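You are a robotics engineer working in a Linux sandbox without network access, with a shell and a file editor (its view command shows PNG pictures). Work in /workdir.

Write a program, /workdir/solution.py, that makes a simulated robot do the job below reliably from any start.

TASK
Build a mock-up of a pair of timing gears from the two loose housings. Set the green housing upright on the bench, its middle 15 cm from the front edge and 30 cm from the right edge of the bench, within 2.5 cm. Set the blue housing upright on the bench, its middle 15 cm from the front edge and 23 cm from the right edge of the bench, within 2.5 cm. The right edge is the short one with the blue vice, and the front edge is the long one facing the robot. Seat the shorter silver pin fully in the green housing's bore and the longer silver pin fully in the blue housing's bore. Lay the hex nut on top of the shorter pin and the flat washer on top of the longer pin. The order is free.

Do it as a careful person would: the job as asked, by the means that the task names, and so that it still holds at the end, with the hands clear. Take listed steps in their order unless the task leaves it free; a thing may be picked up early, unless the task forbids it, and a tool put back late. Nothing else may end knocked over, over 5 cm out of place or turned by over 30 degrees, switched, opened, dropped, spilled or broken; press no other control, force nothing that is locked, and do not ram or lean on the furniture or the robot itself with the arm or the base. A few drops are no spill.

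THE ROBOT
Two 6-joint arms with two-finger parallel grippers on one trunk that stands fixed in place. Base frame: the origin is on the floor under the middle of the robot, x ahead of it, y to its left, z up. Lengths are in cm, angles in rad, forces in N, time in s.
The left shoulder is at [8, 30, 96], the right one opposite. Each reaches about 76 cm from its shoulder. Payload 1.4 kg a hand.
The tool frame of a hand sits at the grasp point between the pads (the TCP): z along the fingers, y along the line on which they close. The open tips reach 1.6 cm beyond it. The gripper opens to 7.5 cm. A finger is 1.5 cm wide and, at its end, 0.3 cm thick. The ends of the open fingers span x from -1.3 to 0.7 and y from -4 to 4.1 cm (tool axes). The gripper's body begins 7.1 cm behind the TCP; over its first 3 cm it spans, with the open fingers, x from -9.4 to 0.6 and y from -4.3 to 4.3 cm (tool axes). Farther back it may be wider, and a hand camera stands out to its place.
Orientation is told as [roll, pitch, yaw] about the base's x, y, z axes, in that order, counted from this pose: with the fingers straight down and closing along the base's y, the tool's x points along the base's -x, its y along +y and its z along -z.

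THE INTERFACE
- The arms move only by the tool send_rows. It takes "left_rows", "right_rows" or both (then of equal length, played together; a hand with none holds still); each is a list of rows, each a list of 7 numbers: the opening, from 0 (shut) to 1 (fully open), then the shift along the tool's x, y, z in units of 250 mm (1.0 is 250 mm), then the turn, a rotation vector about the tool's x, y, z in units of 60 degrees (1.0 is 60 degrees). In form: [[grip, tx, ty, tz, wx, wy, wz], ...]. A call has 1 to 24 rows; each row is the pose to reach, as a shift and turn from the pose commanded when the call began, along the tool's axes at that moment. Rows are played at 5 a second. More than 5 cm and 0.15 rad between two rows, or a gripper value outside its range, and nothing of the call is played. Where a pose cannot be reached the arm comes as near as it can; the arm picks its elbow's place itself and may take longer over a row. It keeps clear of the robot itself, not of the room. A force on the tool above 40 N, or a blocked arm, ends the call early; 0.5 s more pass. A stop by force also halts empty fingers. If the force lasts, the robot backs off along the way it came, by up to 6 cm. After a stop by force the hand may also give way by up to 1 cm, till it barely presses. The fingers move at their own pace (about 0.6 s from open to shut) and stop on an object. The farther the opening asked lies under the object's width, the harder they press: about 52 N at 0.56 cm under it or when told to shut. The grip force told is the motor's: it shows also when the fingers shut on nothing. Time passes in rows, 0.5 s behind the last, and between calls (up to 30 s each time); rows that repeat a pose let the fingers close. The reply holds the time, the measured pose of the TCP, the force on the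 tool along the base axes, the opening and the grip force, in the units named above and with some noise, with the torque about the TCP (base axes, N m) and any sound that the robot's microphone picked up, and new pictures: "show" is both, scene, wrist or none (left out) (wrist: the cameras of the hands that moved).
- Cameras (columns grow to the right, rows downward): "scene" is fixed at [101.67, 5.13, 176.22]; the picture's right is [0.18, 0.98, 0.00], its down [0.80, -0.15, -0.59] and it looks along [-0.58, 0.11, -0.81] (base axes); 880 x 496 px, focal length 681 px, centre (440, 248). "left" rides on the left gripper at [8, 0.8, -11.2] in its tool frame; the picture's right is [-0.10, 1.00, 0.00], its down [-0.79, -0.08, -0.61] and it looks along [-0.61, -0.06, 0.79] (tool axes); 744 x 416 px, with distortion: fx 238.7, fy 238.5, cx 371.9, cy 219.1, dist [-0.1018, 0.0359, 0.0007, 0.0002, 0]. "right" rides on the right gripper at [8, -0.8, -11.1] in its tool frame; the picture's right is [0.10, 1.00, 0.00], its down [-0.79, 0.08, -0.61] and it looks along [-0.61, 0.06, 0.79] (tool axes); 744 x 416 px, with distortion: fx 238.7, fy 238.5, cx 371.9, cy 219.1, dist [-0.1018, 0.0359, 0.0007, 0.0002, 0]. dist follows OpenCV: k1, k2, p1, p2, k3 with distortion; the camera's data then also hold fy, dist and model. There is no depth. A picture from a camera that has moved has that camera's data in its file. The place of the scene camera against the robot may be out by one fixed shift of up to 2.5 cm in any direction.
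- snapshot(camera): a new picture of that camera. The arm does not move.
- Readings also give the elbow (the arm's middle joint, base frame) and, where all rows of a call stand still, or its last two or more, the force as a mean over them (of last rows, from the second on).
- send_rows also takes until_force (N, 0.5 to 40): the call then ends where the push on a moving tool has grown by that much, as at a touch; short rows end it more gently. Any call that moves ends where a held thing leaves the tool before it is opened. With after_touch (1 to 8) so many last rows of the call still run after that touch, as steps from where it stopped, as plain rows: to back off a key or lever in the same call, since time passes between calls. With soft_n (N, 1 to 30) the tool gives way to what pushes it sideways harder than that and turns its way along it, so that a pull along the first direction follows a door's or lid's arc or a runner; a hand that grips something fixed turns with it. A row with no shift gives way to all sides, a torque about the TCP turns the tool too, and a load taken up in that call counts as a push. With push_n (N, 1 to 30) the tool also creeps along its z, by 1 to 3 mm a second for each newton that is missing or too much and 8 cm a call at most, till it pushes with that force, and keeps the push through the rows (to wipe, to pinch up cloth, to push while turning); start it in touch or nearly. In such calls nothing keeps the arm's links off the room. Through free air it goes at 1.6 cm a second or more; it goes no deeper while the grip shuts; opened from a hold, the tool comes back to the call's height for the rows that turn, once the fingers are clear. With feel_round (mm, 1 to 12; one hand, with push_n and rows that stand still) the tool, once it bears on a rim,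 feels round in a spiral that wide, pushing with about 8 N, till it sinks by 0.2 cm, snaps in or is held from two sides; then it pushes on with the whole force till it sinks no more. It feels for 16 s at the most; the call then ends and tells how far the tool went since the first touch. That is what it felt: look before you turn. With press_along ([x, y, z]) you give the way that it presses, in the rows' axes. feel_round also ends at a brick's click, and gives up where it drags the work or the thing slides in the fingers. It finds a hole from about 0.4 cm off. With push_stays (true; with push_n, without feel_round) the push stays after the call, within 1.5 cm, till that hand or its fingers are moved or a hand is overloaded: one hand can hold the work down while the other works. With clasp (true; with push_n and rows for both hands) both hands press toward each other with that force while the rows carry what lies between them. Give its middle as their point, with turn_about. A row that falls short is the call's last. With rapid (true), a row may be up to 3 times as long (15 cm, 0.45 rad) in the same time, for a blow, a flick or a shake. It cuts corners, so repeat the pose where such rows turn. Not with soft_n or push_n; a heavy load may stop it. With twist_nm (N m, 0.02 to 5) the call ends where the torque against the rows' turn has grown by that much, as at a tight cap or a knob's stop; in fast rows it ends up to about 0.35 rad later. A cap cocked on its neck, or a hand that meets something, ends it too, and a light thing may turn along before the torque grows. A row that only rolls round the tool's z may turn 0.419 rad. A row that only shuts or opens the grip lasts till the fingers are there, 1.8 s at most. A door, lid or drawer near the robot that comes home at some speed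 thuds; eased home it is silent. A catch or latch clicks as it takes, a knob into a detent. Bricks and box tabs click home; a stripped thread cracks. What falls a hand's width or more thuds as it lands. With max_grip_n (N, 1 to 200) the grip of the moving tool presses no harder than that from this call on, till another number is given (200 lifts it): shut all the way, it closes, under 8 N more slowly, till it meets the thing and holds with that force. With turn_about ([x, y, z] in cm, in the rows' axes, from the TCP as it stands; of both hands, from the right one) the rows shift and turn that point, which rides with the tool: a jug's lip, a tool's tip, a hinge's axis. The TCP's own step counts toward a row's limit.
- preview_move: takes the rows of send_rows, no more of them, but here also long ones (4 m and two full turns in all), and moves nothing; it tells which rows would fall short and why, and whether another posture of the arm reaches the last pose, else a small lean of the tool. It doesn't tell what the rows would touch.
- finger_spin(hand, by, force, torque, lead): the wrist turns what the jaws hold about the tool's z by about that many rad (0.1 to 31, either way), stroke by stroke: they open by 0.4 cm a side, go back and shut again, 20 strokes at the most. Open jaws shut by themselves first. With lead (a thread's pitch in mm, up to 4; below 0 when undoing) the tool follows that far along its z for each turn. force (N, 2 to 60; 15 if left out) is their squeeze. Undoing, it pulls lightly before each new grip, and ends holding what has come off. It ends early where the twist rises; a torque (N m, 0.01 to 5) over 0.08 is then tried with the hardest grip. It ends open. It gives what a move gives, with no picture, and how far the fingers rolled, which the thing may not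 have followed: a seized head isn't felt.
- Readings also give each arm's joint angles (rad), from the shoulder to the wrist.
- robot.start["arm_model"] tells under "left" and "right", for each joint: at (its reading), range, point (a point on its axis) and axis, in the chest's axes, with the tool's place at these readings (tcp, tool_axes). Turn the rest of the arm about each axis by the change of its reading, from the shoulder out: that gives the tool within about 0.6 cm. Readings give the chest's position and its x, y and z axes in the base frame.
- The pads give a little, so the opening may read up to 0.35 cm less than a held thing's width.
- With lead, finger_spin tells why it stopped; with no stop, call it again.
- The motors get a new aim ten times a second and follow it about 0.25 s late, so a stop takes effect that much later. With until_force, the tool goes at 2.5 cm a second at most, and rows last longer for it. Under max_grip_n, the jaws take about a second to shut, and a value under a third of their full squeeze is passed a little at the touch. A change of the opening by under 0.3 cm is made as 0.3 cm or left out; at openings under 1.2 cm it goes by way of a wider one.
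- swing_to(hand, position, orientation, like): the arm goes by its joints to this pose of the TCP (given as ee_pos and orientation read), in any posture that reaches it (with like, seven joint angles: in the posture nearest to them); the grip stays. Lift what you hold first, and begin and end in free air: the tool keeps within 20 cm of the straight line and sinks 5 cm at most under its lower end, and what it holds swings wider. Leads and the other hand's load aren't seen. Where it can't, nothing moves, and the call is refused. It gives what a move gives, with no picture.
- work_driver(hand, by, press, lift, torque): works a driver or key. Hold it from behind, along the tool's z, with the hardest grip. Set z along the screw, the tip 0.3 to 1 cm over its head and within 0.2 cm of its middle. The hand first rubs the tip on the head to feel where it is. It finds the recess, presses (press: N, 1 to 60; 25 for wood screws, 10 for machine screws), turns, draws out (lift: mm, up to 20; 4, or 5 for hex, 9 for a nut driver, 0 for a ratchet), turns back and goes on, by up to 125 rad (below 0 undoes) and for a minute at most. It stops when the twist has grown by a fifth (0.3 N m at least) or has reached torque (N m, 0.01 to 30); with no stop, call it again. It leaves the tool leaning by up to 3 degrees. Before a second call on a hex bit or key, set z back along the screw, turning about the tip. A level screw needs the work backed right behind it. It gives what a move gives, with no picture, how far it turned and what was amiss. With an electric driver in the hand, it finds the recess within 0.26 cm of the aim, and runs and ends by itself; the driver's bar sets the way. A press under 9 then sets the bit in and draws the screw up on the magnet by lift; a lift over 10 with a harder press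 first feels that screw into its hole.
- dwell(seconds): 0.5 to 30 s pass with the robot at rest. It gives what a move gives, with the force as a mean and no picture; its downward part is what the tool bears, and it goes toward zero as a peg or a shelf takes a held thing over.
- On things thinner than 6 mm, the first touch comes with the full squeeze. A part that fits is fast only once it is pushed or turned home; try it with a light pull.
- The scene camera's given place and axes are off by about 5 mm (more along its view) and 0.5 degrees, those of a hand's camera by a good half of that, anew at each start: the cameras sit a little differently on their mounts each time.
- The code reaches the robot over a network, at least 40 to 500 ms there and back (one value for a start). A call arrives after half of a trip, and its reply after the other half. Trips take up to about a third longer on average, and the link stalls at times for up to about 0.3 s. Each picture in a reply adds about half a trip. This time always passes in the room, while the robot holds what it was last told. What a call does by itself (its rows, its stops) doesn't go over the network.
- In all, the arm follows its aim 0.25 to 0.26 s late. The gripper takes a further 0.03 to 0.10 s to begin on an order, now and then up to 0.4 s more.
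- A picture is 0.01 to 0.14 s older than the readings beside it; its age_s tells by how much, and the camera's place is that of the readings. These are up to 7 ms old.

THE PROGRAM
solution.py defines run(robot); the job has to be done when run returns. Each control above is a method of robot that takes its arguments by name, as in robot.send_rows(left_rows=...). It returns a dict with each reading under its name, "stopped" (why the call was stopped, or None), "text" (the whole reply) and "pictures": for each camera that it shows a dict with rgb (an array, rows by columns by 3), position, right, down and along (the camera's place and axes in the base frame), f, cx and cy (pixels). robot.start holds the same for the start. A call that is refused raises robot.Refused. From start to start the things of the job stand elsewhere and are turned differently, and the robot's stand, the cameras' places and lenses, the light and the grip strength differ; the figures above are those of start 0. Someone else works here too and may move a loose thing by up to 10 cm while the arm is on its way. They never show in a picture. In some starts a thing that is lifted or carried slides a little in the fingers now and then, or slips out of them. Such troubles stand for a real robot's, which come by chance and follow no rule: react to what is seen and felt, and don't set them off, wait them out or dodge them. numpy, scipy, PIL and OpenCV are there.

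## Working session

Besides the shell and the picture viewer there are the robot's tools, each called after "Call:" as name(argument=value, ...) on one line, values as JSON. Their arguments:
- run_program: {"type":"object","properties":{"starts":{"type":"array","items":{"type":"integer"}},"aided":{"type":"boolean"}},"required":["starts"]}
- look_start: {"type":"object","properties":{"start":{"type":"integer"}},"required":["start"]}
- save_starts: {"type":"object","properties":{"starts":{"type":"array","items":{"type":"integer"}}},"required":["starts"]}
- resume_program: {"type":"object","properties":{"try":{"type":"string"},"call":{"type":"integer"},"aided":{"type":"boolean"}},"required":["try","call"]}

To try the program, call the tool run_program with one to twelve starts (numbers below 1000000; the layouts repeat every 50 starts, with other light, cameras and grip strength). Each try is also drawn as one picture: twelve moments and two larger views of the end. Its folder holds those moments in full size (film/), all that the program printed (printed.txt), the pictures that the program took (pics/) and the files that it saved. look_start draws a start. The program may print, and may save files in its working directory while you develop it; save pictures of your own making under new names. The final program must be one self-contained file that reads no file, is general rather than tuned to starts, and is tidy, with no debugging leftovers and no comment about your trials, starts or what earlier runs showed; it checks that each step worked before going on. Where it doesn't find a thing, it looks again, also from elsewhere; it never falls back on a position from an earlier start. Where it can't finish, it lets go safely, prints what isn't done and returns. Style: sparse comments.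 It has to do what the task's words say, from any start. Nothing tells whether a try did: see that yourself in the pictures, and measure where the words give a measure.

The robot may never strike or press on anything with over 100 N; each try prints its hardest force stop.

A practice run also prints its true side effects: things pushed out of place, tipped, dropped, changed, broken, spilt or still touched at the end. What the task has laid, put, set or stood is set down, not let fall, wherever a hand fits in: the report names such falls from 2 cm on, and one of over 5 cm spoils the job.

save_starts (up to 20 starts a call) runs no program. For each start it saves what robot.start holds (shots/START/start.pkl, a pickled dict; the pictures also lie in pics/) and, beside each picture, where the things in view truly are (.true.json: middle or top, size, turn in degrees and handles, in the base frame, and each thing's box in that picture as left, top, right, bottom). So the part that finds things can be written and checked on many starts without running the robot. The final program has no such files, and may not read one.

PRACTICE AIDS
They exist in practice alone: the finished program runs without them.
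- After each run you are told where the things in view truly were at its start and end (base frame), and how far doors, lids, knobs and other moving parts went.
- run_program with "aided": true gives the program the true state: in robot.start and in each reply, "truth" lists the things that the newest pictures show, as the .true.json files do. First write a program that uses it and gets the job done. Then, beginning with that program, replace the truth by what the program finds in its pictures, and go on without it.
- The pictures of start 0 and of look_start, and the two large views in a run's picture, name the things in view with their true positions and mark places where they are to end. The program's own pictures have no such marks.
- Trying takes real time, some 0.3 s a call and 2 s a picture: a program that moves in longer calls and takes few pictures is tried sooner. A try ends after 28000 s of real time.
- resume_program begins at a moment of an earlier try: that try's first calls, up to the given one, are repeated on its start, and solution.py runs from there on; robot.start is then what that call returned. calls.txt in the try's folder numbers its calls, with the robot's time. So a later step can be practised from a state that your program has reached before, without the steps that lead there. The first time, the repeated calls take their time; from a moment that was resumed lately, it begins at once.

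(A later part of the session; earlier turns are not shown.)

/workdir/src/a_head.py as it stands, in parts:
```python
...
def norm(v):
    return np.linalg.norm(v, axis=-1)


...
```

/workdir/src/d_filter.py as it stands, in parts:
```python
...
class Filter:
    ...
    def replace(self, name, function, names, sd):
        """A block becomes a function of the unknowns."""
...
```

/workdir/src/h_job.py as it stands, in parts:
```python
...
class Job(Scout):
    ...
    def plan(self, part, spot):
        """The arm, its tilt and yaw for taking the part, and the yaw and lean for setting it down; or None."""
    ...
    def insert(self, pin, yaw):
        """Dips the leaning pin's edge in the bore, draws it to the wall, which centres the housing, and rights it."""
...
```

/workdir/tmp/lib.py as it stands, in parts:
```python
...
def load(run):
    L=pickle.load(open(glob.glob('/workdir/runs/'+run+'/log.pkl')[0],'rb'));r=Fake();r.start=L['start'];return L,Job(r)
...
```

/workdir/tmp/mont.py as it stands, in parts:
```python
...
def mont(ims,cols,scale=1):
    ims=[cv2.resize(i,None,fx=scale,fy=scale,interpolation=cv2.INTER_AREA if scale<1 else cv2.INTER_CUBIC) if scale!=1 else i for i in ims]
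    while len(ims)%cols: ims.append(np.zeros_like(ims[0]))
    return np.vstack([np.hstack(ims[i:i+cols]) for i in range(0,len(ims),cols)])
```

```bash
cd /workdir && cat > tmp/pp.py <<'E'
import sys,glob,cv2,numpy as np
sys.path.insert(0,'/workdir/tmp');from mont import mont
run=sys.argv[1];ims=[];crop='crop' in sys.argv
for i in [a for a in sys.argv[2:] if a.isdigit()]:
    f=glob.glob('/workdir/runs/%s/pics/%03d_*.png'%(run,int(i)))[0];im=cv2.imread(f)
    if 'scene' not in f:
        im=im[::-1,::-1]
        if crop: im=im[130:350,232:512]
    im=np.ascontiguousarray(cv2.resize(im,(420,330) if crop else (560,312),interpolation=cv2.INTER_CUBIC));cv2.putText(im,f.split('/')[-1][:-4],(4,16),0,.6,(0,0,255),2);ims.append(im)
cv2.imwrite('/workdir/tmp/a.png',mont(ims,4 if crop else 3))
E
python3 tmp/pp.py 035_start168 99 101 113 136 138 141 143 145 154; sed -n 112,132p runs/035_start168/calls.txt | tr '\n' ';'; cat runs/035_start168/pics/138_left.json | head -c 600
```

```text
112 229.7 s snapshot;113 232.3 s send_rows;114 232.6 s snapshot;115 236.8 s send_rows;116 237.1 s snapshot;117 240.6 s send_rows;118 240.9 s snapshot;119 243.6 s send_rows;120 243.9 s snapshot;121 246.8 s send_rows;122 248.2 s send_rows;123 249.4 s send_rows;124 251.7 s send_rows;125 252.9 s send_rows;126 258.7 s send_rows;127 260.2 s send_rows;128 260.5 s snapshot;129 263.3 s send_rows;130 264.7 s send_rows;131 267.5 s send_rows;132 267.9 s snapshot;{"position": [46.75, 21.27, 97.66], "right": [0.345, 0.9362, 0.0681], "down": [0.382, -0.2063, 0.9008], "along": [0.8574, -0.2848, -0.4288], "f": 238.7, "cx": 371.9, "cy": 219.1, "fy": 238.5, "dist": [-0.1018, 0.0359, 0.0007, 0.0002, 0], "model": "radial", "age_s": 0.087}
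```

View /workdir/tmp/a.png

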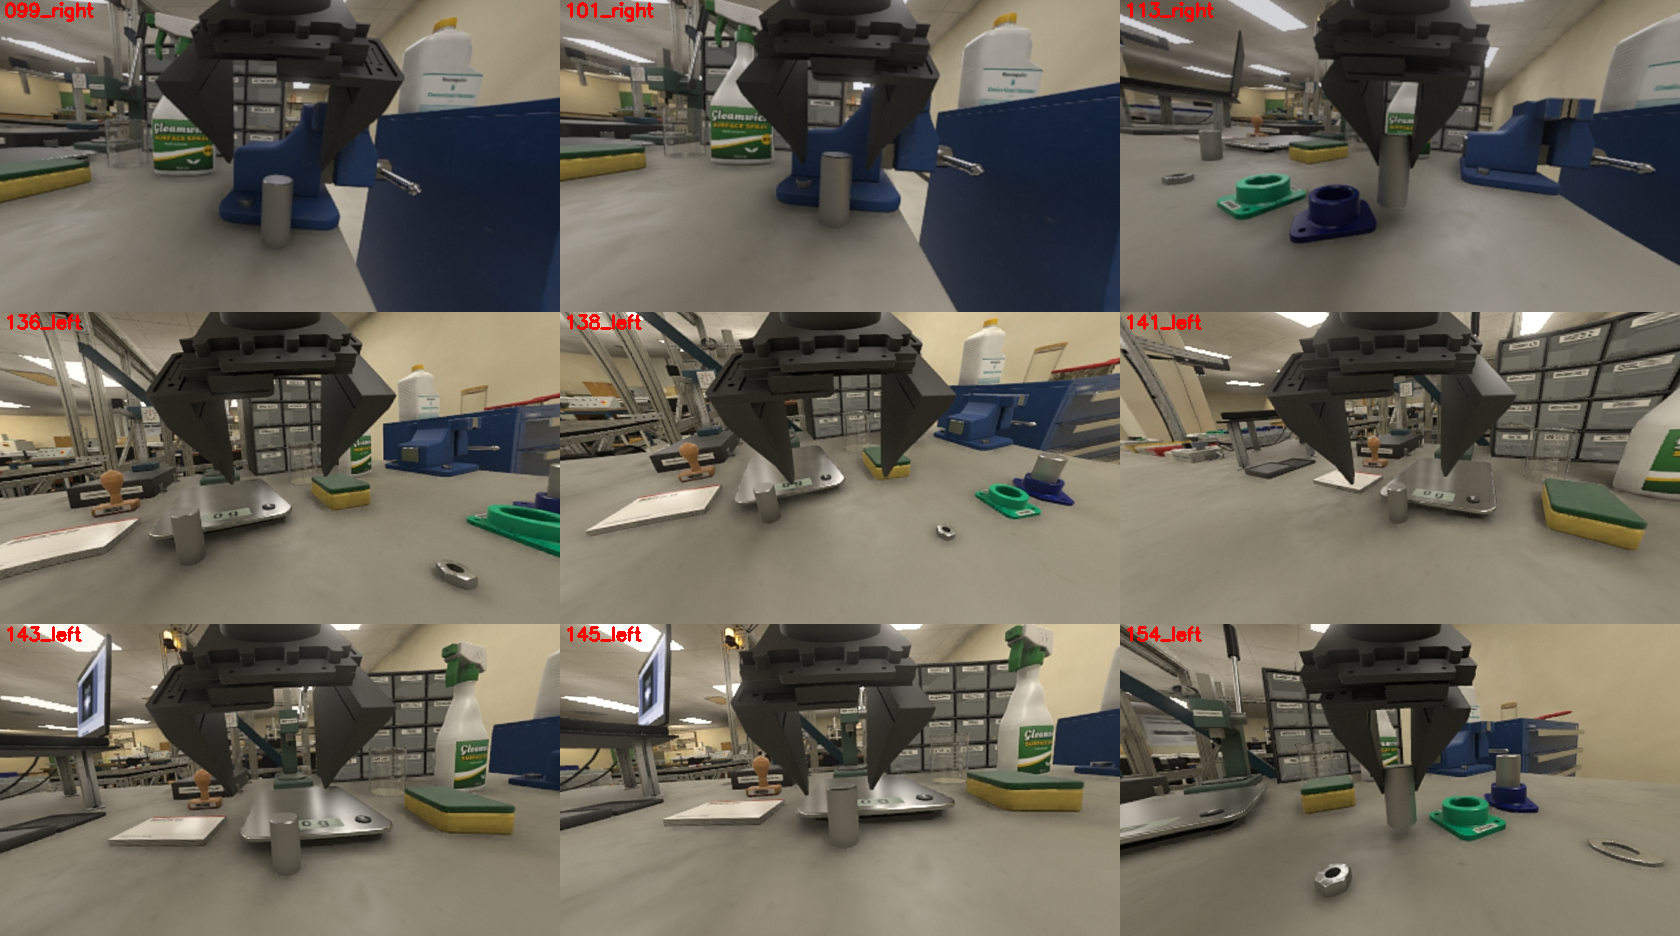

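```bash
cd /workdir && cat > tmp/forces.py <<'E'
import pickle,glob,sys,re,numpy as np,os
np.set_printoptions(precision=1,suppress=True)
rows=[]
for f in sorted(glob.glob('/workdir/runs/03[13467]*/log.pkl')+glob.glob('/workdir/runs/02[89]*/log.pkl')):
    L=pickle.load(open(f,'rb'));run=f.split('/')[-2];ev=[(int(m.group(1)),m.group(2)) for m in map(re.compile(r'(\d+) ([^|]*)').match,open(f.replace('log.pkl','out.txt'))) if m]
    for i,(name,kw,rep,T) in enumerate(L['calls']):
        for a in('left','right'):
            if kw.get(a+'_rows'):
                F=np.array(rep[a+'_contact_force']);plan=[e for c,e in ev if c<=i and e.startswith('plan')];nxt=[e for c,e in ev if c>=i+1]
                rows.append((np.linalg.norm(F),run,i+1,a,F,np.array(rep[a+'_ee_pos']),plan[-1][:32] if plan else '',nxt[0][:12] if nxt else ''))
rows.sort(key=lambda r:-r[0]);print(len(rows),np.percentile([r[0] for r in rows],[50,90,99,99.9]))
for r in rows[:22]: print('%.0f'%r[0],*r[1:])
print()
for r in [r for r in rows if r[1]=='036_start168'][:6]: print('%.0f'%r[0],*r[1:])
E
python3 tmp/forces.py; grep -l "!! stopped" runs/0[23]*/out.txt | tr '\n' ' '
```

```text
8030 [ 3.2  7.3 12.3 14.7]
16 031_start85 103 left [-12.7   9.   -1.2] [62.6  1.6 86.1] plan long None left [ 45.   -15. at [-0.09 -0
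16 028_start27 19 right [-15.1  -1.9  -3.1] [ 59.9 -23.6  92. ]  find short

15 028_start29 196 left [-12.5   8.3  -3.6] [49.9  4.6 92.1] plan washer None right [10.   30 
15 029_start81 124 left [-11.6   9.9  -2.1] [51.8 -6.4 89.3] plan short None left [ 35.   -19 hover [0.42 
15 031_start82 21 right [-14.   -4.   -3.4] [ 53.3 -18.6  91.8]  find short

15 031_start78 199 right [12.8  7.2  1.3] [56.4 -2.4 91.3] plan washer None right [15.   39 down [-0.1  
15 031_start84 19 right [-14.1  -2.5  -3.4] [ 59.9 -23.5  91.7]  find short

15 034_start93 23 left [-12.9   6.7  -2.3] [58.3  3.8 91.8]  find nut

15 036_start169 138 left [-11.3   8.6  -3.8] [46.8 -0.9 89.4] plan short None left [ 20.   -27 hover [0.5  
15 031_start78 77 right [13.   6.6  0.7] [61.8 -2.3 92.8] plan long None right [40.   24.8 at [ 0.04 -0
15 028_start28 104 right [13.   6.6 -0.2] [61.7 -2.7 88.7] plan long None right [40.   24.7 at [-0.16  0
15 034_start88 128 left [-11.5   8.3  -3.1] [52.  -0.9 89.1] plan short None left [ 30.   -24 hover [ 0.55
14 028_start26 196 right [-14.3  -1.7  -1.5] [ 53.3 -20.1  84.2] plan washer None right [10.   12 touch [0.24]
14 031_start80 214 right [-12.1  -7.3  -3.1] [53.6 -2.6 92.5] plan washer None right [15.   22 
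14 034_start92 144 right [11.5  7.6  3.2] [54.4  3.7 91.1] plan nut None right [35.   39.69 at [-0.01 -0
14 031_start121 21 left [-11.5   6.5  -4.6] [56.9  2.  94. ]  find short

14 031_start80 170 right [11.8  7.5  0.3] [56.7 -1.2 89.8] plan nut None right [35.    4.04 down [ 0.05 
14 031_start34 139 left [-10.3   8.9  -3.2] [52.  -1.8 90.6] plan short None left [ 30.   -26 hover [0.39 
14 028_start23 23 left [-13.4   2.3  -3. ] [57.4 21.4 92.1]  find nut

14 034_start89 123 left [-10.8   8.3  -2.5] [52.1 -1.8 89.8] plan short None left [ 30.   -24 hover [ 0.43
14 034_start97 121 left [12.9 -5.  -0.5] [64.7 11.7 85.4] plan short None left [ 45.   -17 at [0.06 0.1
14 031_start78 118 left [13.7 -1.2 -1. ] [65.3 26.2 87. ] plan short None left [ 35.    -4 at [-0.26  0

13 036_start168 83 right [-13.2  -0.7   0.2] [ 69.3 -29.5  86.7] plan long None right [45.   -0.3 at [-0.05 -0
11 036_start168 125 left [-9.4  6.2 -1.3] [58.4  0.1 86.1] plan short None left [ 45.   -14 leg 5 2.48 
11 036_start168 155 right [-8.1 -6.7  1.5] [55.4  6.  83.8] plan nut None right [40.   29.24 at [-0.02  0
10 036_start168 131 left [ 7.8 -5.6 -1.2] [56.9 -4.9 88. ] plan short None left [ 45.   -14 hover [ 0.38
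10 036_start168 204 right [-8.2 -4.4 -2.3] [53.5 -7.4 92. ] plan washer None right [10.   25 
9 036_start168 158 right [ 7.7  3.9 -2.6] [55.4  6.2 85.3] plan nut None right [40.   29.24 leg 6 4.77 
runs/024_start60/out.txt runs/026_start155/out.txt runs/027_start157/out.txt runs/027_start161/out.txt runs/029_start32/out.txt runs/029_start34/out.txt runs/030_start75/out.txt runs/030_start77/out.txt runs/030_start86/out.txt runs/030_start87/out.txt 
```

```bash
cd /workdir && grep -B1 -A1 "!! stopped" runs/02[4-9]*/out.txt runs/029*/out.txt | cut -c1-210 | head -34; sed -n 66,112p runs/035_start168/calls.txt | awk '{printf "%s:%s%s ",$1,$2,substr($4,2,1)}'; echo;  sed -n 64,112p runs/036_start168/calls.txt | awk '{printf "%s:%s%s ",$1,$2,substr($4,2,1)}'; echo; awk '/plan long/{f=1} /plan short/{f=0} f' runs/036_start168/out.txt | cut -c1-160
```

```text
runs/024_start60/out.txt-208 leg 8 5.86 | T [-5.9 -1.8] z1.28 tilt 0
runs/024_start60/out.txt:   !! stopped call 211: stopped in row 10 (right hand): the held thing left the tool; the commanded pose is now the measured one
runs/024_start60/out.txt-211 slipped 0.00 [51.08 -2.69 89.33] | T [-14.4  -5. ] z-0.03 tilt 180
--
runs/026_start155/out.txt-177 leg 2 1.40 | T [-7.8  0.3] z-0.03 tilt 0
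runs/026_start155/out.txt:   !! stopped call 179: stopped in row 5 (right hand): the held thing left the tool; the commanded pose is now the measured one
runs/026_start155/out.txt-179 slipped 0.00 [ 43.89 -13.03  83.45] | T [-7.4  0.1] z-0.03 tilt 0
--
runs/027_start157/out.txt-193 leg 5 1.58 | T [ 0.6 -8.4] z-0.03 tilt 0
runs/027_start157/out.txt:   !! stopped call 195: stopped in row 8 (right hand): the held thing left the tool; the commanded pose is now the measured one
runs/027_start157/out.txt-195 slipped 0.00 [51.51 -9.34 83.41] | T [ 0.5 -5.6] z-0.03 tilt 0
--
runs/027_start161/out.txt-180 leg 6 5.66 | T [-4.8 -3.7] z1.47 tilt 2
runs/027_start161/out.txt:   !! stopped call 181: stopped in row 8 (right hand): the held thing left the tool; the commanded pose is now the measured one
runs/027_start161/out.txt-181 slipped 0.66 [ 42.75 -11.08  87.26] | T [-4.9 -3.6] z-0.03 tilt 0
--
runs/029_start32/out.txt-179 leg 8 1.40 | T [-13.6   3.4] z-0.03 tilt 0
runs/029_start32/out.txt:   !! stopped call 181: stopped in row 10 (right hand): the held thing left the tool; the commanded pose is now the measured one
runs/029_start32/out.txt-181 slipped 0.00 [45.7  -2.27 83.69] | T [-9.1  2.3] z-0.03 tilt 0
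--
runs/029_start34/out.txt-184 leg 6 1.40 | T [-10.    3.7] z0.08 tilt 1
runs/029_start34/out.txt:   !! stopped call 186: stopped in row 6 (right hand): the held thing left the tool; the commanded pose is now the measured one
runs/029_start34/out.txt-186 slipped 0.00 [44.39 -5.4  83.42] | T [-8.6  3.2] z-0.03 tilt 0
--
runs/029_start34/out.txt-210 leg 7 5.98 | T [-6.   2.4] z1.17 tilt 4
runs/029_start34/out.txt:   !! stopped call 211: stopped in row 10 (right hand): the held thing left the tool; the commanded pose is now the measured one
runs/029_start34/out.txt-211 slipped 0.38 [46.09 -5.97 88.64] | T [-6.2  3.1] z-0.03 tilt 0
--
runs/029_start32/out.txt-179 leg 8 1.40 | T [-13.6   3.4] z-0.03 tilt 0
runs/029_start32/out.txt:   !! stopped call 181: stopped in row 10 (right hand): the held thing left the tool; the commanded pose is now the measured one
runs/029_start32/out.txt-181 slipped 0.00 [45.7  -2.27 83.69] | T [-9.1  2.3] z-0.03 tilt 0
--
runs/029_start34/out.txt-184 leg 6 1.40 | T [-10.    3.7] z0.08 tilt 1
runs/029_start34/out.txt:   !! stopped call 186: stopped in row 6 (right hand): the held thing left the tool; the commanded pose is now the measured one
66:138.9e 67:141.1e 68:146.8e 69:148.6e 70:148.9n 71:151.2e 72:152.6e 73:153.8e 74:156.6e 75:156.9n 76:159.5e 77:164.2e 78:164.5n 79:169.9e 80:170.2n 81:172.7e 82:173.0n 83:175.4e 84:177.5e 85:178.9e 86:180.3e 87:181.8e 88:183.0e 89:185.3e 90:186.7e 91:191.3e 92:191.6n 93:194.4e 94:195.6e 95:198.1e 96:198.3n 97:201.7e 98:202.1n 99:204.1e 100:204.3n 101:206.2e 102:207.6e 103:209.1e 104:212.9e 105:214.9e 106:216.1e 107:218.9e 108:219.2n 109:223.4e 110:223.8n 111:229.4e 112:229.7n 
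64:134.9e 65:137.1e 66:139.4e 67:145.0e 68:146.8e 69:147.1n 70:149.4e 71:150.9e 72:152.4e 73:153.6e 74:156.4e 75:156.7n 76:159.3e 77:163.9e 78:164.3n 79:169.8e 80:170.2n 81:172.6e 82:172.9n 83:175.6e 84:177.1e 85:178.5e 86:180.1e 87:181.6e 88:183.0e 89:184.2e 90:186.4e 91:187.8e 92:192.5e 93:192.8n 94:195.6e 95:196.8e 96:199.3e 97:199.6n 98:203.2e 99:203.6n 100:205.6e 101:205.9n 102:207.6e 103:209.1e 104:211.1e 105:215.5e 106:216.9e 107:218.5e 108:221.3e 109:221.7n 110:225.9e 111:226.2n 112:231.9e 
78 plan long None right [45.   -0.35 17.23  0.  ] cost 1.37
78 plan long None right [45.   -0.35 17.23  0.  ] cost 1.37
     L30 r lo 0.78/1.2 jump [ 0.21  0.18 -0.05]
     L31 r lo 0.76/1.6 jump [ 0.06  0.23 -0.05]
88 at [-0.05 -0.21  0.04] | T [ 12.6 -16.2] z-0.05 tilt 0
89 grip 2.39 | T [ 12.6 -16.2] z0.05 tilt 0
89 leg 15 1.60 | T [ 12.6 -16.2] z0.05 tilt 0
     L32 r bl 0.73/1.2 gr 0.76/1.2 lo 0.75/0.0 sh 0.62/1.3 jump [-0.24 -0.13 -0.19]
93 leg 4 2.57 | T [ 2.6 -3.8] z1.15 tilt 1
     L33 r bl 0.85/0.3 gr 0.80/0.9 lo 0.85/0.1 sh 0.60/0.6 jump [-0.12 -0.04 -0.03]
     L34 r bl 0.78/0.6 gr 0.70/0.2 lo 0.85/0.1 sh 0.64/1.7 wa 0.95/0.5 jump [-0.01  0.01 -0.13]
     L35 r bl 0.78/1.7 gr 0.76/2.2 lo 0.87/0.7 sh 0.69/1.8 wa 0.95/1.0 jump [-0.03  0.21  0.08]
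102 hover [0.44 0.07 0.25] | T [-0.4  0. ] z2.75 tilt 14
103 dip [ 0.4   0.03 -0.17] | T [-0.4  0. ] z2.25 tilt 14
104 swept [-0.14 -0.05 -0.64] | T [-0.5 -0.1] z1.65 tilt 14
105 upright [-0.2   0.19 -1.61] | T [0. 0.] z0.65 tilt 1
106 down [0.   0.   0.13] | T [0. 0.] z0.05 tilt 1
     L36 r bl 0.89/0.2 gr 0.80/1.9 lo 0.72/0.7 sh 0.63/0.9 jump [-0.16  0.16 -0.05]
109 left [0.03 0.   0.  ] True | T [ 0.  -0.1] z-0.05 tilt 0
     L37 s bl 0.90/0.1 gr 0.91/0.5 lo 0.73/0.5 sh 0.51/0.2 nu 0.57/0.0 wa 0.73/0.0 edges [0.02 0.  ] [6 4] jump 
```

```bash
cd /workdir && cat > solution.py <<'E'
def run(robot):
    s = robot.start
    print(s["stopped"], s["time"], *[(s[a + "_ee_pos"], s[a + "_contact_force"]) for a in ("left", "right")])
E
awk '{d=$2-p; p=$2; printf "%s:%.1f%s ",$1,d,($4=="snapshot"?"n":"")}' runs/035_start168/calls.txt; echo; awk '{d=$2-p; p=$2; printf "%s:%.1f%s ",$1,d,($4=="snapshot"?"n":"")}' runs/036_start168/calls.txt
```

```text
1:2.6 2:2.2 3:2.6 4:0.4n 5:3.7 6:0.4n 7:3.5 8:0.4n 9:3.5 10:0.3n 11:3.8 12:0.3n 13:2.8 14:0.5n 15:2.9 16:0.3n 17:3.8 18:0.4n 19:0.5n 20:5.6 21:0.3n 22:4.1 23:0.3n 24:2.2n 25:2.3n 26:4.8 27:0.4n 28:4.6 29:3.8 30:0.4n 31:4.2 32:0.3n 33:5.5 34:0.2n 35:4.5 36:0.3n 37:5.9 38:0.4n 39:3.2 40:0.3n 41:3.2 42:0.3n 43:3.0 44:0.3n 45:2.5 46:1.5 47:1.3 48:2.2 49:1.2 50:3.7 51:0.3n 52:2.3 53:1.5 54:2.5 55:2.8 56:0.3n 57:2.6 58:3.8 59:0.3n 60:5.5 61:0.3n 62:3.0 63:0.2n 64:2.3 65:1.5 66:2.0 67:2.2 68:5.7 69:1.8 70:0.3n 71:2.3 72:1.4 73:1.2 74:2.8 75:0.3n 76:2.6 77:4.7 78:0.3n 79:5.4 80:0.3n 81:2.5 82:0.3n 83:2.4 84:2.1 85:1.4 86:1.4 87:1.5 88:1.2 89:2.3 90:1.4 91:4.6 92:0.3n 93:2.8 94:1.2 95:2.5 96:0.2n 97:3.4 98:0.4n 99:2.0 100:0.2n 101:1.9 102:1.4 103:1.5 104:3.8 105:2.0 106:1.2 107:2.8 108:0.3n 109:4.2 110:0.4n 111:5.6 112:0.3n 113:2.6 114:0.3n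 115:4.2 116:0.3n 117:3.5 118:0.3n 119:2.7 120:0.3n 121:2.9 122:1.4 123:1.2 124:2.3 125:1.2 126:5.8 127:1.5 128:0.3n 129:2.8 130:1.4 131:2.8 132:0.4n 133:3.5 134:0.3n 135:2.0 136:0.3n 137:1.9 138:1.3 139:1.4 140:1.4 141:3.9 142:1.4 143:1.4 144:1.3 145:2.9 146:0.3n 147:5.0 148:0.3n 149:6.5 150:0.2n 151:3.3 152:0.3n 153:2.0 154:1.4 155:1.5 156:1.4 157:1.4 158:2.7 159:2.2 160:1.4 161:3.0 162:3.1 163:2.8 164:0.3n 165:2.5 166:0.3n 167:1.9 168:1.4 169:1.4 170:1.5 171:1.4 172:1.2 173:2.8 174:0.3n 175:4.5 176:0.3n 177:5.1 178:0.3n 179:3.1 180:0.3n 181:1.9 182:1.5 183:1.4 184:1.4 185:1.0 186:1.3 187:0.3n 188:2.2 189:1.6 190:2.2 191:1.2 192:2.7 193:3.4 194:3.0 195:0.3n 196:2.2 197:0.4n 198:1.8 199:1.4 200:1.4 201:1.5 202:1.5 203:1.3 204:1.5 205:1.2 206:2.8 207:0.3n 208:4.2 209:0.2n 210:0.7n 211:3.9 212:0.3n 213:2.6 214:0.3n 215:4.4 
1:2.6 2:2.2 3:2.7 4:0.3n 5:3.7 6:0.4n 7:3.6 8:0.3n 9:3.6 10:0.3n 11:3.6 12:0.3n 13:2.8 14:0.5n 15:3.0 16:0.3n 17:3.9 18:0.4n 19:0.5n 20:5.6 21:0.3n 22:4.2 23:0.3n 24:2.2n 25:2.2n 26:4.7 27:0.4n 28:4.6 29:3.8 30:0.3n 31:4.3 32:0.3n 33:5.4 34:0.3n 35:4.5 36:0.3n 37:5.7 38:0.3n 39:3.3 40:0.3n 41:3.3 42:0.3n 43:2.8 44:0.3n 45:2.5 46:1.5 47:2.2 48:2.3 49:3.6 50:0.3n 51:2.3 52:1.4 53:1.3 54:2.8 55:0.3n 56:2.8 57:3.8 58:0.3n 59:5.1 60:0.2n 61:3.2 62:0.3n 63:2.3 64:1.4 65:2.2 66:2.3 67:5.6 68:1.8 69:0.3n 70:2.3 71:1.5 72:1.5 73:1.2 74:2.8 75:0.3n 76:2.6 77:4.6 78:0.4n 79:5.5 80:0.4n 81:2.4 82:0.3n 83:2.7 84:1.5 85:1.4 86:1.6 87:1.5 88:1.4 89:1.2 90:2.2 91:1.4 92:4.7 93:0.3n 94:2.8 95:1.2 96:2.5 97:0.3n 98:3.6 99:0.4n 100:2.0 101:0.3n 102:1.7 103:1.5 104:2.0 105:4.4 106:1.4 107:1.6 108:2.8 109:0.4n 110:4.2 111:0.3n 112:5.7 113:0.3n 114:2.8 115:0.3n 116:2.7 117:1.5 118:1.3 119:1.5 120:1.4 121:1.4 122:1.2 123:2.4 124:1.3 125:4.8 126:0.3n 127:2.8 128:1.2 129:3.0 130:0.3n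 131:3.5 132:0.4n 133:2.3 134:0.3n 135:1.8 136:1.5 137:2.0 138:4.4 139:1.5 140:1.5 141:1.2 142:2.8 143:0.3n 144:5.1 145:0.2n 146:6.6 147:0.3n 148:3.3 149:0.3n 150:2.0 151:1.5 152:1.5 153:1.4 154:1.4 155:1.4 156:2.4 157:2.2 158:1.2 159:3.0 160:3.0 161:2.9 162:0.2n 163:2.4 164:0.4n 165:1.8 166:1.4 167:1.4 168:1.3 169:2.8 170:0.3n 171:4.5 172:0.2n 173:5.0 174:0.3n 175:3.1 176:0.3n 177:1.9 178:1.5 179:1.5 180:1.4 181:1.0 182:1.3 183:0.4n 184:2.2 185:1.5 186:2.3 187:1.2 188:2.7 189:3.4 190:2.8 191:0.4n 192:1.7 193:0.4n 194:2.3 195:1.4 196:1.6 197:2.8 198:0.3n 199:4.2 200:0.3n 201:0.6n 202:3.9 203:0.4n 204:2.6 205:0.3n 206:4.3 
```

Call:
resume_program(try="035_start168", call=112)

```text
start 168: the program ran to its end; ended at 230 s after 0 calls; force stops 1, the hardest at 40 N; side effects: none; picture: runs/037_start168/film.png
truly, at the start (base frame, cm): spare bearing housing middle [48.5, 17.2, 83.0], turned 9.0 degrees; right bench top top [56.0, 24.0, 82.0], turned -90.0 degrees; chipped bearing housing middle [50.9, -21.5, 83.1], turned 123.0 degrees; short aluminium pin middle [63.0, 15.8, 84.4], turned -135.0 degrees; bore top [48.5, 17.2, 82.0], turned 29.0 degrees; aluminium pin middle [69.6, -29.5, 84.8], turned -27.0 degrees; bore top [50.9, -21.5, 82.0], turned 111.0 degrees; nut middle [55.9, 6.1, 82.4], turned 87.0 degrees; washer middle [47.9, -9.2, 82.1], turned 166.0 degrees; parts scale tare button middle [71.4, 15.5, 83.9], slid to -0.0 (shut 0.0, open 0.2); pad of batch cards middle [75.0, 40.0, 82.4], turned -93.0 degrees; parts scale middle [80.0, 21.0, 82.9], turned -90.0 degrees; sponge middle [74.0, 3.0, 83.6]
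truly, at the end (base frame, cm): spare bearing housing middle [56.8, -5.7, 83.0], turned -9.0 degrees; right bench top top [56.0, 24.0, 82.0], turned -90.0 degrees; chipped bearing housing middle [56.8, -13.3, 83.1], turned 129.0 degrees; short aluminium pin middle [66.6, 24.4, 84.4], turned -139.0 degrees; bore top [56.8, -5.7, 82.0], turned 11.0 degrees; aluminium pin middle [56.8, -13.3, 84.8], turned -10.0 degrees; bore top [56.8, -13.3, 82.0], turned 117.0 degrees; nut middle [55.9, 6.1, 82.4], turned 87.0 degrees; washer middle [47.9, -9.2, 82.1], turned 166.0 degrees; parts scale tare button middle [71.4, 15.5, 83.9], slid to -0.0 (shut 0.0, open 0.2); sponge middle [74.0, 3.0, 83.6]; parts scale middle [80.0, 21.0, 82.9], turned -90.0 degrees; pad of batch cards middle [75.0, 40.0, 82.4], turned -93.0 degrees; lab beaker middle [88.0, 3.0, 86.7], turned -90.0 degrees; rubber stamp middle [86.0, 40.0, 85.9], turned -86.0 degrees; spray bottle middle [86.0, -11.0, 95.5], turned -70.0 degrees
truly, parts that move: parts scale tare button slides from 0 (shut) to 2 (open) mm: -0 at the start, -0 to -0 on the way, -0 at the end; vice jaw slides from 0 (shut) to 80 (open) mm: 0 at the start, 0 to 0 on the way, 0 at the end; vice screw bar turns from 0 (shut) to 200 (open) degrees: 0 at the start, 0 to 0 on the way, 0 at the end; spray bottle trigger turns from 0 (shut) to 20 (open) degrees: -0 at the start, -0 to -0 on the way, -0 at the end; second right small parts cabinet drawer slides from 0 (shut) to 125 (open) mm: 0 at the start, 0 to 0 on the way, 0 at the end
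None 229.7 ([62.97, 16.54, 89.73], [-0.8, 0.3, 1.3]) ([27.27, -32.63, 100.09], [2.0, 0.4, 0.3])
```

Call:
resume_program(try="035_start168", call=84)

```text
start 168: the program ran to its end; ended at 178 s after 0 calls; force stops 1, the hardest at 40 N; side effects: none; picture: runs/038_start168/film.png
truly, at the start (base frame, cm): spare bearing housing middle [48.5, 17.2, 83.0], turned 9.0 degrees; right bench top top [56.0, 24.0, 82.0], turned -90.0 degrees; chipped bearing housing middle [50.9, -21.5, 83.1], turned 123.0 degrees; short aluminium pin middle [63.0, 15.8, 84.4], turned -135.0 degrees; bore top [48.5, 17.2, 82.0], turned 29.0 degrees; aluminium pin middle [69.6, -29.5, 84.8], turned -27.0 degrees; bore top [50.9, -21.5, 82.0], turned 111.0 degrees; nut middle [55.9, 6.1, 82.4], turned 87.0 degrees; washer middle [47.9, -9.2, 82.1], turned 166.0 degrees; parts scale tare button middle [71.4, 15.5, 83.9], slid to -0.0 (shut 0.0, open 0.2); pad of batch cards middle [75.0, 40.0, 82.4], turned -93.0 degrees; parts scale middle [80.0, 21.0, 82.9], turned -90.0 degrees; sponge middle [74.0, 3.0, 83.6]
truly, at the end (base frame, cm): spare bearing housing middle [56.8, -5.7, 83.0], turned -9.0 degrees; right bench top top [56.0, 24.0, 82.0], turned -90.0 degrees; chipped bearing housing middle [56.9, -13.4, 83.1], turned 130.0 degrees; short aluminium pin middle [63.0, 15.8, 84.4], turned -135.0 degrees; bore top [56.8, -5.7, 82.0], turned 11.0 degrees; aluminium pin middle [69.6, -29.5, 84.8], turned -27.0 degrees; bore top [56.9, -13.4, 82.0], turned 118.0 degrees; nut middle [55.9, 6.1, 82.4], turned 87.0 degrees; washer middle [47.9, -9.2, 82.1], turned 166.0 degrees; vice jaw middle [80.0, -33.7, 88.4], slid to 0.0 (shut 0.0, open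 8.0); vice screw bar middle [80.0, -42.5, 86.6], turned to 0.0 degrees (shut 0.0, open 200.0); spray bottle middle [86.0, -11.0, 95.5], turned -70.0 degrees; spray bottle trigger middle [84.7, -7.6, 104.5], turned to -0.0 degrees (shut 0.0, open 20.0); sponge middle [74.0, 3.0, 83.6]; lab beaker middle [88.0, 3.0, 86.7], turned -90.0 degrees; third right small parts cabinet drawer middle [109.5, -22.6, 92.2], slid to 0.0 (shut 0.0, open 12.5)
truly, parts that move: parts scale tare button slides from 0 (shut) to 2 (open) mm: -0 at the start, -0 to -0 on the way, -0 at the end; vice jaw slides from 0 (shut) to 80 (open) mm: 0 at the start, 0 to 0 on the way, 0 at the end; vice screw bar turns from 0 (shut) to 200 (open) degrees: 0 at the start, 0 to 0 on the way, 0 at the end; spray bottle trigger turns from 0 (shut) to 20 (open) degrees: -0 at the start, -0 to -0 on the way, -0 at the end; second right small parts cabinet drawer slides from 0 (shut) to 125 (open) mm: 0 at the start, 0 to 0 on the way, 0 at the end; third right small parts cabinet drawer slides from 0 (shut) to 125 (open) mm: 0 at the start, 0 to 0 on the way, 0 at the end
None 177.5 ([26.29, 33.22, 99.69], [1.4, -0.6, 0.0]) ([69.3, -29.85, 86.18], [0.9, 0.4, 2.4])
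```

Call:
resume_program(try="035_start168", call=83)

```text
start 168: the program ran to its end; ended at 176 s after 0 calls; force stops 1, the hardest at 40 N; side effects: none; picture: runs/039_start168/film.png
truly, at the start (base frame, cm): spare bearing housing middle [48.5, 17.2, 83.0], turned 9.0 degrees; right bench top top [56.0, 24.0, 82.0], turned -90.0 degrees; chipped bearing housing middle [50.9, -21.5, 83.1], turned 123.0 degrees; short aluminium pin middle [63.0, 15.8, 84.4], turned -135.0 degrees; bore top [48.5, 17.2, 82.0], turned 29.0 degrees; aluminium pin middle [69.6, -29.5, 84.8], turned -27.0 degrees; bore top [50.9, -21.5, 82.0], turned 111.0 degrees; nut middle [55.9, 6.1, 82.4], turned 87.0 degrees; washer middle [47.9, -9.2, 82.1], turned 166.0 degrees; parts scale tare button middle [71.4, 15.5, 83.9], slid to -0.0 (shut 0.0, open 0.2); pad of batch cards middle [75.0, 40.0, 82.4], turned -93.0 degrees; parts scale middle [80.0, 21.0, 82.9], turned -90.0 degrees; sponge middle [74.0, 3.0, 83.6]
truly, at the end (base frame, cm): spare bearing housing middle [56.8, -5.7, 83.0], turned -9.0 degrees; right bench top top [56.0, 24.0, 82.0], turned -90.0 degrees; chipped bearing housing middle [56.9, -13.4, 83.1], turned 130.0 degrees; short aluminium pin middle [63.0, 15.8, 84.4], turned -135.0 degrees; bore top [56.8, -5.7, 82.0], turned 11.0 degrees; aluminium pin middle [69.6, -29.5, 84.8], turned -27.0 degrees; bore top [56.9, -13.4, 82.0], turned 118.0 degrees; nut middle [55.9, 6.1, 82.4], turned 87.0 degrees; washer middle [47.9, -9.2, 82.1], turned 166.0 degrees; vice jaw middle [80.0, -33.7, 88.4], slid to 0.0 (shut 0.0, open 8.0); vice screw bar middle [80.0, -42.5, 86.6], turned to 0.0 degrees (shut 0.0, open 200.0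); spray bottle middle [86.0, -11.0, 95.5], turned -70.0 degrees; spray bottle trigger middle [84.7, -7.6, 104.5], turned to -0.0 degrees (shut 0.0, open 20.0); sponge middle [74.0, 3.0, 83.6]; lab beaker middle [88.0, 3.0, 86.7], turned -90.0 degrees; third right small parts cabinet drawer middle [109.5, -22.6, 92.2], slid to 0.0 (shut 0.0, open 12.5)
truly, parts that move: parts scale tare button slides from 0 (shut) to 2 (open) mm: -0 at the start, -0 to -0 on the way, -0 at the end; vice jaw slides from 0 (shut) to 80 (open) mm: 0 at the start, 0 to 0 on the way, 0 at the end; vice screw bar turns from 0 (shut) to 200 (open) degrees: 0 at the start, 0 to 0 on the way, 0 at the end; spray bottle trigger turns from 0 (shut) to 20 (open) degrees: -0 at the start, -0 to -0 on the way, -0 at the end; second right small parts cabinet drawer slides from 0 (shut) to 125 (open) mm: 0 at the start, 0 to 0 on the way, 0 at the end; third right small parts cabinet drawer slides from 0 (shut) to 125 (open) mm: 0 at the start, 0 to 0 on the way, 0 at the end
None 175.4 ([26.29, 33.22, 99.69], [1.4, -0.7, -0.1]) ([69.47, -29.69, 87.5], [8.7, 0.6, 2.0])
```

Call:
resume_program(try="035_start168", call=45)

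```text
start 168: the program ran to its end; ended at 98 s after 0 calls; force stops 0; side effects: none; picture: runs/040_start168/film.png
truly, at the start (base frame, cm): spare bearing housing middle [48.5, 17.2, 83.0], turned 9.0 degrees; right bench top top [56.0, 24.0, 82.0], turned -90.0 degrees; chipped bearing housing middle [50.9, -21.5, 83.1], turned 123.0 degrees; short aluminium pin middle [63.0, 15.8, 84.4], turned -135.0 degrees; bore top [48.5, 17.2, 82.0], turned 29.0 degrees; aluminium pin middle [69.6, -29.5, 84.8], turned -27.0 degrees; bore top [50.9, -21.5, 82.0], turned 111.0 degrees; nut middle [55.9, 6.1, 82.4], turned 87.0 degrees; washer middle [47.9, -9.2, 82.1], turned 166.0 degrees; parts scale tare button middle [71.4, 15.5, 83.9], slid to -0.0 (shut 0.0, open 0.2); pad of batch cards middle [75.0, 40.0, 82.4], turned -93.0 degrees; parts scale middle [80.0, 21.0, 82.9], turned -90.0 degrees; sponge middle [74.0, 3.0, 83.6]
truly, at the end (base frame, cm): spare bearing housing middle [48.5, 17.2, 83.0], turned 9.0 degrees; right bench top top [56.0, 24.0, 82.0], turned -90.0 degrees; chipped bearing housing middle [50.9, -21.5, 83.1], turned 123.0 degrees; short aluminium pin middle [63.0, 15.8, 84.4], turned -135.0 degrees; bore top [48.5, 17.2, 82.0], turned 29.0 degrees; aluminium pin middle [69.6, -29.5, 84.8], turned -27.0 degrees; bore top [50.9, -21.5, 82.0], turned 111.0 degrees; nut middle [55.9, 6.1, 82.4], turned 87.0 degrees; washer middle [47.9, -9.2, 82.1], turned 166.0 degrees; vice jaw middle [80.0, -33.7, 88.4], slid to 0.0 (shut 0.0, open 8.0); sponge middle [74.0, 3.0, 83.6]; vice screw bar middle [80.0, -42.5, 86.6], turned to 0.0 degrees (shut 0.0, open 200.0); spray bottle middle [86.0, -11.0, 95.5], turned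 -70.0 degrees; spray bottle trigger middle [84.7, -7.6, 104.5], turned to -0.0 degrees (shut 0.0, open 20.0); parts scale tare button middle [71.4, 15.5, 83.9], slid to -0.0 (shut 0.0, open 0.2); lab beaker middle [88.0, 3.0, 86.7], turned -90.0 degrees
truly, parts that move: parts scale tare button slides from 0 (shut) to 2 (open) mm: -0 at the start, -0 to -0 on the way, -0 at the end; vice jaw slides from 0 (shut) to 80 (open) mm: 0 at the start, 0 to 0 on the way, 0 at the end; vice screw bar turns from 0 (shut) to 200 (open) degrees: 0 at the start, 0 to 0 on the way, 0 at the end; spray bottle trigger turns from 0 (shut) to 20 (open) degrees: -0 at the start, -0 to -0 on the way, -0 at the end
None 97.8 ([26.63, 33.25, 100.05], [2.2, -0.5, 0.2]) ([50.7, -21.65, 84.86], [-0.3, 0.4, 2.1])
```

Call:
resume_program(try="035_start168", call=67)

```text
start 168: the program ran to its end; ended at 141 s after 0 calls; force stops 1, the hardest at 40 N; side effects: spare housing is still touched; picture: runs/041_start168/film.png
truly, at the start (base frame, cm): spare bearing housing middle [48.5, 17.2, 83.0], turned 9.0 degrees; right bench top top [56.0, 24.0, 82.0], turned -90.0 degrees; chipped bearing housing middle [50.9, -21.5, 83.1], turned 123.0 degrees; short aluminium pin middle [63.0, 15.8, 84.4], turned -135.0 degrees; bore top [48.5, 17.2, 82.0], turned 29.0 degrees; aluminium pin middle [69.6, -29.5, 84.8], turned -27.0 degrees; bore top [50.9, -21.5, 82.0], turned 111.0 degrees; nut middle [55.9, 6.1, 82.4], turned 87.0 degrees; washer middle [47.9, -9.2, 82.1], turned 166.0 degrees; parts scale tare button middle [71.4, 15.5, 83.9], slid to -0.0 (shut 0.0, open 0.2); pad of batch cards middle [75.0, 40.0, 82.4], turned -93.0 degrees; parts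 scale middle [80.0, 21.0, 82.9], turned -90.0 degrees; sponge middle [74.0, 3.0, 83.6]
truly, at the end (base frame, cm): spare bearing housing middle [48.5, 17.1, 84.2], turned 9.0 degrees; right bench top top [56.0, 24.0, 82.0], turned -90.0 degrees; chipped bearing housing middle [56.9, -13.4, 83.1], turned 130.0 degrees; short aluminium pin middle [63.0, 15.8, 84.4], turned -135.0 degrees; bore top [48.5, 17.1, 83.2], turned 29.0 degrees; aluminium pin middle [69.6, -29.5, 84.8], turned -27.0 degrees; bore top [56.9, -13.4, 82.0], turned 118.0 degrees; nut middle [55.9, 6.1, 82.4], turned 87.0 degrees; washer middle [47.9, -9.2, 82.1], turned 166.0 degrees; parts scale tare button middle [71.4, 15.5, 83.9], slid to -0.0 (shut 0.0, open 0.2); sponge middle [74.0, 3.0, 83.6]; parts scale middle [80.0, 21.0, 82.9], turned -90.0 degrees; pad of batch cards middle [75.0, 40.0, 82.4], turned -93.0 degrees; lab beaker middle [88.0, 3.0, 86.7], turned -90.0 degrees; rubber stamp middle [86.0, 40.0, 85.9], turned -86.0 degrees
truly, parts that move: parts scale tare button slides from 0 (shut) to 2 (open) mm: -0 at the start, -0 to -0 on the way, -0 at the end; vice jaw slides from 0 (shut) to 80 (open) mm: 0 at the start, 0 to 0 on the way, 0 at the end; vice screw bar turns from 0 (shut) to 200 (open) degrees: 0 at the start, 0 to 0 on the way, 0 at the end; spray bottle trigger turns from 0 (shut) to 20 (open) degrees: -0 at the start, -0 to -0 on the way, -0 at the end
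None 141.1 ([48.27, 17.78, 84.53], [0.1, -0.5, -3.0]) ([27.06, -32.83, 99.78], [2.1, 0.4, 1.3])
```

Call:
resume_program(try="035_start168", call=66)

```text
start 168: the program ran to its end; ended at 139 s after 0 calls; force stops 1, the hardest at 40 N; side effects: spare housing is still touched; picture: runs/042_start168/film.png
truly, at the start (base frame, cm): spare bearing housing middle [48.5, 17.2, 83.0], turned 9.0 degrees; right bench top top [56.0, 24.0, 82.0], turned -90.0 degrees; chipped bearing housing middle [50.9, -21.5, 83.1], turned 123.0 degrees; short aluminium pin middle [63.0, 15.8, 84.4], turned -135.0 degrees; bore top [48.5, 17.2, 82.0], turned 29.0 degrees; aluminium pin middle [69.6, -29.5, 84.8], turned -27.0 degrees; bore top [50.9, -21.5, 82.0], turned 111.0 degrees; nut middle [55.9, 6.1, 82.4], turned 87.0 degrees; washer middle [47.9, -9.2, 82.1], turned 166.0 degrees; parts scale tare button middle [71.4, 15.5, 83.9], slid to -0.0 (shut 0.0, open 0.2); pad of batch cards middle [75.0, 40.0, 82.4], turned -93.0 degrees; parts scale middle [80.0, 21.0, 82.9], turned -90.0 degrees; sponge middle [74.0, 3.0, 83.6]
truly, at the end (base frame, cm): spare bearing housing middle [48.5, 17.0, 83.0], turned 9.0 degrees; right bench top top [56.0, 24.0, 82.0], turned -90.0 degrees; chipped bearing housing middle [56.9, -13.4, 83.1], turned 130.0 degrees; short aluminium pin middle [63.0, 15.8, 84.4], turned -135.0 degrees; bore top [48.5, 17.0, 82.0], turned 29.0 degrees; aluminium pin middle [69.6, -29.5, 84.8], turned -27.0 degrees; bore top [56.9, -13.4, 82.0], turned 118.0 degrees; nut middle [55.9, 6.1, 82.4], turned 87.0 degrees; washer middle [47.9, -9.2, 82.1], turned 166.0 degrees; parts scale tare button middle [71.4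, 15.5, 83.9], slid to -0.0 (shut 0.0, open 0.2); sponge middle [74.0, 3.0, 83.6]; parts scale middle [80.0, 21.0, 82.9], turned -90.0 degrees; pad of batch cards middle [75.0, 40.0, 82.4], turned -93.0 degrees; lab beaker middle [88.0, 3.0, 86.7], turned -90.0 degrees; rubber stamp middle [86.0, 40.0, 85.9], turned -86.0 degrees
truly, parts that move: parts scale tare button slides from 0 (shut) to 2 (open) mm: -0 at the start, -0 to -0 on the way, -0 at the end; vice jaw slides from 0 (shut) to 80 (open) mm: 0 at the start, 0 to 0 on the way, 0 at the end; vice screw bar turns from 0 (shut) to 200 (open) degrees: 0 at the start, 0 to 0 on the way, 0 at the end; spray bottle trigger turns from 0 (shut) to 20 (open) degrees: -0 at the start, -0 to -0 on the way, -0 at the end
None 138.9 ([48.23, 17.75, 83.35], [-0.6, -0.2, 1.0]) ([27.06, -32.8, 99.81], [2.6, 0.6, 1.2])
```

```bash
cd /workdir && cat > solution.py <<'E'
def run(robot):
    print(robot.start["text"][:300])
E
awk '/plan blue/{f=1} /plan long/{f=0} f' runs/036_start168/out.txt | cut -c1-130
```

```text
40 plan blue None right [25.   10.09 17.55  0.  ] cost 0.29
40 plan blue None right [25.   10.09 17.55  0.  ] cost 0.29
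     L20 r bl 0.94/0.3 wa 0.89/1.2 jump [-0.15 -0.09 -0.09]
     L21 r bl 0.96/0.4 wa 0.93/0.6 jump [-0.03 -0.07 -0.04]
46 at [ 0.02 -0.04  0.06] | T [ 50.9 -21.5] z-0.05 tilt 0
47 grip 3.60 | T [ 50.9 -21.6] z0.05 tilt 0
47 leg 10 1.40 | T [ 50.9 -21.6] z0.05 tilt 0
     L22 r bl 0.81/0.7 lo 0.70/0.3 sh 0.68/0.2 wa 0.94/1.1 jump [ 0.03 -0.01 -0.13]
52 down [ 0.03 -0.04  0.03] | T [ 56.9 -13.3] z0.05 tilt 0
     L23 r bl 0.94/0.2 gr 0.67/0.2 lo 0.75/0.7 sh 0.70/0.8 wa 0.90/0.8 jump [ 0.03  0.06 -0.14]
55 left [0.04 0.06 0.  ] True | T [ 57.  -13.3] z-0.05 tilt 0
     L24 s bl 0.89/0.2 gr 0.92/0.3 lo 0.69/0.6 sh 0.50/0.1 nu 0.56/0.0 wa 0.75/0.0 edges [0.02 0.  ] [6 4] jump 
58 plan green None left [ 45.   -16.65 -35.13   0.  ] cost 0.93
58 plan green None left [ 45.   -16.65 -35.13   0.  ] cost 0.93
     L25 l bl 0.70/3.2 gr 0.93/1.1 sh 0.53/1.1 jump [ 0.24 -0.06  0.68]
     L26 l bl 0.58/0.7 gr 0.83/1.0 sh 0.57/1.2 jump [-0.08 -0.02 -0.08]
64 at [ 0.04 -0.06  0.1 ] | T [48.5 17.2] z0.00 tilt 0
65 grip 3.91 | T [48.5 17. ] z0.00 tilt 0
65 leg 22 1.40 | T [48.5 17. ] z0.00 tilt 0
     L27 l bl 0.71/2.8 gr 0.64/0.2 nu 0.74/1.0 wa 0.69/1.4 jump [-0.41 -0.55 -0.22]
72 down [-0.15 -0.15  0.05] | T [56.9 -5.9] z0.00 tilt 1
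     L28 l bl 0.79/0.6 gr 0.77/1.2 wa 0.73/0.4 jump [-0.11 -0.07 -0.06]
75 left [-0.04 -0.04  0.  ] True | T [56.9 -5.9] z0.00 tilt 0
     L29 s bl 0.89/0.2 gr 0.90/0.5 lo 0.68/0.6 sh 0.50/0.1 nu 0.58/0.0 wa 0.74/0.0 edges [0.02 0.  ] [6 4] jump 
```

Call:
resume_program(try="035_start168", call=54)

```text
start 168: the program ran to its end; ended at 114 s after 0 calls; force stops 1, the hardest at 40 N; side effects: none; picture: runs/043_start168/film.png
truly, at the start (base frame, cm): spare bearing housing middle [48.5, 17.2, 83.0], turned 9.0 degrees; right bench top top [56.0, 24.0, 82.0], turned -90.0 degrees; chipped bearing housing middle [50.9, -21.5, 83.1], turned 123.0 degrees; short aluminium pin middle [63.0, 15.8, 84.4], turned -135.0 degrees; bore top [48.5, 17.2, 82.0], turned 29.0 degrees; aluminium pin middle [69.6, -29.5, 84.8], turned -27.0 degrees; bore top [50.9, -21.5, 82.0], turned 111.0 degrees; nut middle [55.9, 6.1, 82.4], turned 87.0 degrees; washer middle [47.9, -9.2, 82.1], turned 166.0 degrees; parts scale tare button middle [71.4, 15.5, 83.9], slid to -0.0 (shut 0.0, open 0.2); pad of batch cards middle [75.0, 40.0, 82.4], turned -93.0 degrees; parts scale middle [80.0, 21.0, 82.9], turned -90.0 degrees; sponge middle [74.0, 3.0, 83.6]
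truly, at the end (base frame, cm): spare bearing housing middle [48.5, 17.2, 83.0], turned 9.0 degrees; right bench top top [56.0, 24.0, 82.0], turned -90.0 degrees; chipped bearing housing middle [56.9, -13.4, 83.1], turned 130.0 degrees; short aluminium pin middle [63.0, 15.8, 84.4], turned -135.0 degrees; bore top [48.5, 17.2, 82.0], turned 29.0 degrees; aluminium pin middle [69.6, -29.5, 84.8], turned -27.0 degrees; bore top [56.9, -13.4, 82.0], turned 118.0 degrees; nut middle [55.9, 6.1, 82.4], turned 87.0 degrees; washer middle [47.9, -9.2, 82.1], turned 166.0 degrees; sponge middle [74.0, 3.0, 83.6]; spray bottle middle [86.0, -11.0, 95.5], turned -70.0 degrees; vice jaw middle [80.0, -33.7, 88.4], slid to 0.0 (shut 0.0, open 8.0); parts scale tare button middle [71.4, 15.5, 83.9], slid to -0.0 (shut 0.0, open 0.2); spray bottle trigger middle [84.7, -7.6, 104.5], turned to -0.0 degrees (shut 0.0, open 20.0); lab beaker middle [88.0, 3.0, 86.7], turned -90.0 degrees; vice screw bar middle [80.0, -42.5, 86.6], turned to 0.0 degrees (shut 0.0, open 200.0)
truly, parts that move: parts scale tare button slides from 0 (shut) to 2 (open) mm: -0 at the start, -0 to -0 on the way, -0 at the end; vice jaw slides from 0 (shut) to 80 (open) mm: 0 at the start, 0 to 0 on the way, 0 at the end; vice screw bar turns from 0 (shut) to 200 (open) degrees: 0 at the start, 0 to 0 on the way, 0 at the end; spray bottle trigger turns from 0 (shut) to 20 (open) degrees: -0 at the start, -0 to -0 on the way, -0 at the end
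time: 114.3
left_ee_pos: [26.64, 33.23, 100.06]
left_orientation: [0.007, -0.064, -0.033]
left_contact_force: [0.4, -0.2, -0.1]
left_mean force: [0.32, -0.19, 0.12]
left_torque: [-0.02, 0.0, -0.01]
left_opening: 7.5
left_grasp_force: 0.1
left_joint angles: [-0.126, -0.133, 0.0, 1.857, 1.351, 1.567,
```

```bash
cd /workdir && cat > solution.py <<'E'
def run(robot):
    s = robot.start
    print(s["stopped"], {k: v for k, v in s.items() if k.startswith("right")})
E
grep -n -A12 "^GRIP" src/a_head.py; grep -n -B1 -A14 "^def grip_pose" src/g_plan.py
```

```text
25-
26:def grip_pose(kind, foot, yaw, tilt):
27-    x, z, tips, _ = GRIP[kind]
28-    if kind == "washer":  # of leaning fingers, only the lowest corner reaches it
29-        x = max(x, 0.6 - 0.12 / np.sin(tilt))
30-    R = hand_turn(yaw, tilt)
31-    return foot - R @ [x, 0, z] * [1, 1, 0] + UP * (tips - (R @ FINGER[0])[2]), R
32-
33-
34-def columns(kind, p, R):
35-    """Upright cylinders (x, y, radius, top) that cover a part."""
36-    radius, height = SIZE[kind]
37-    out = [[*(p + R[:, 2] * z)[:2], radius, p[2] + max(z * R[2, 2] + radius * norm(R[:2, 2]), 0)]
38-           for z in np.linspace(0, height, 3)]
39-    if kind in HOUSINGS:
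40-        corners = p + np.c_[grid([-1.7, 1.7], [-1.2, 1.2]), np.zeros(4)] @ R.T
```

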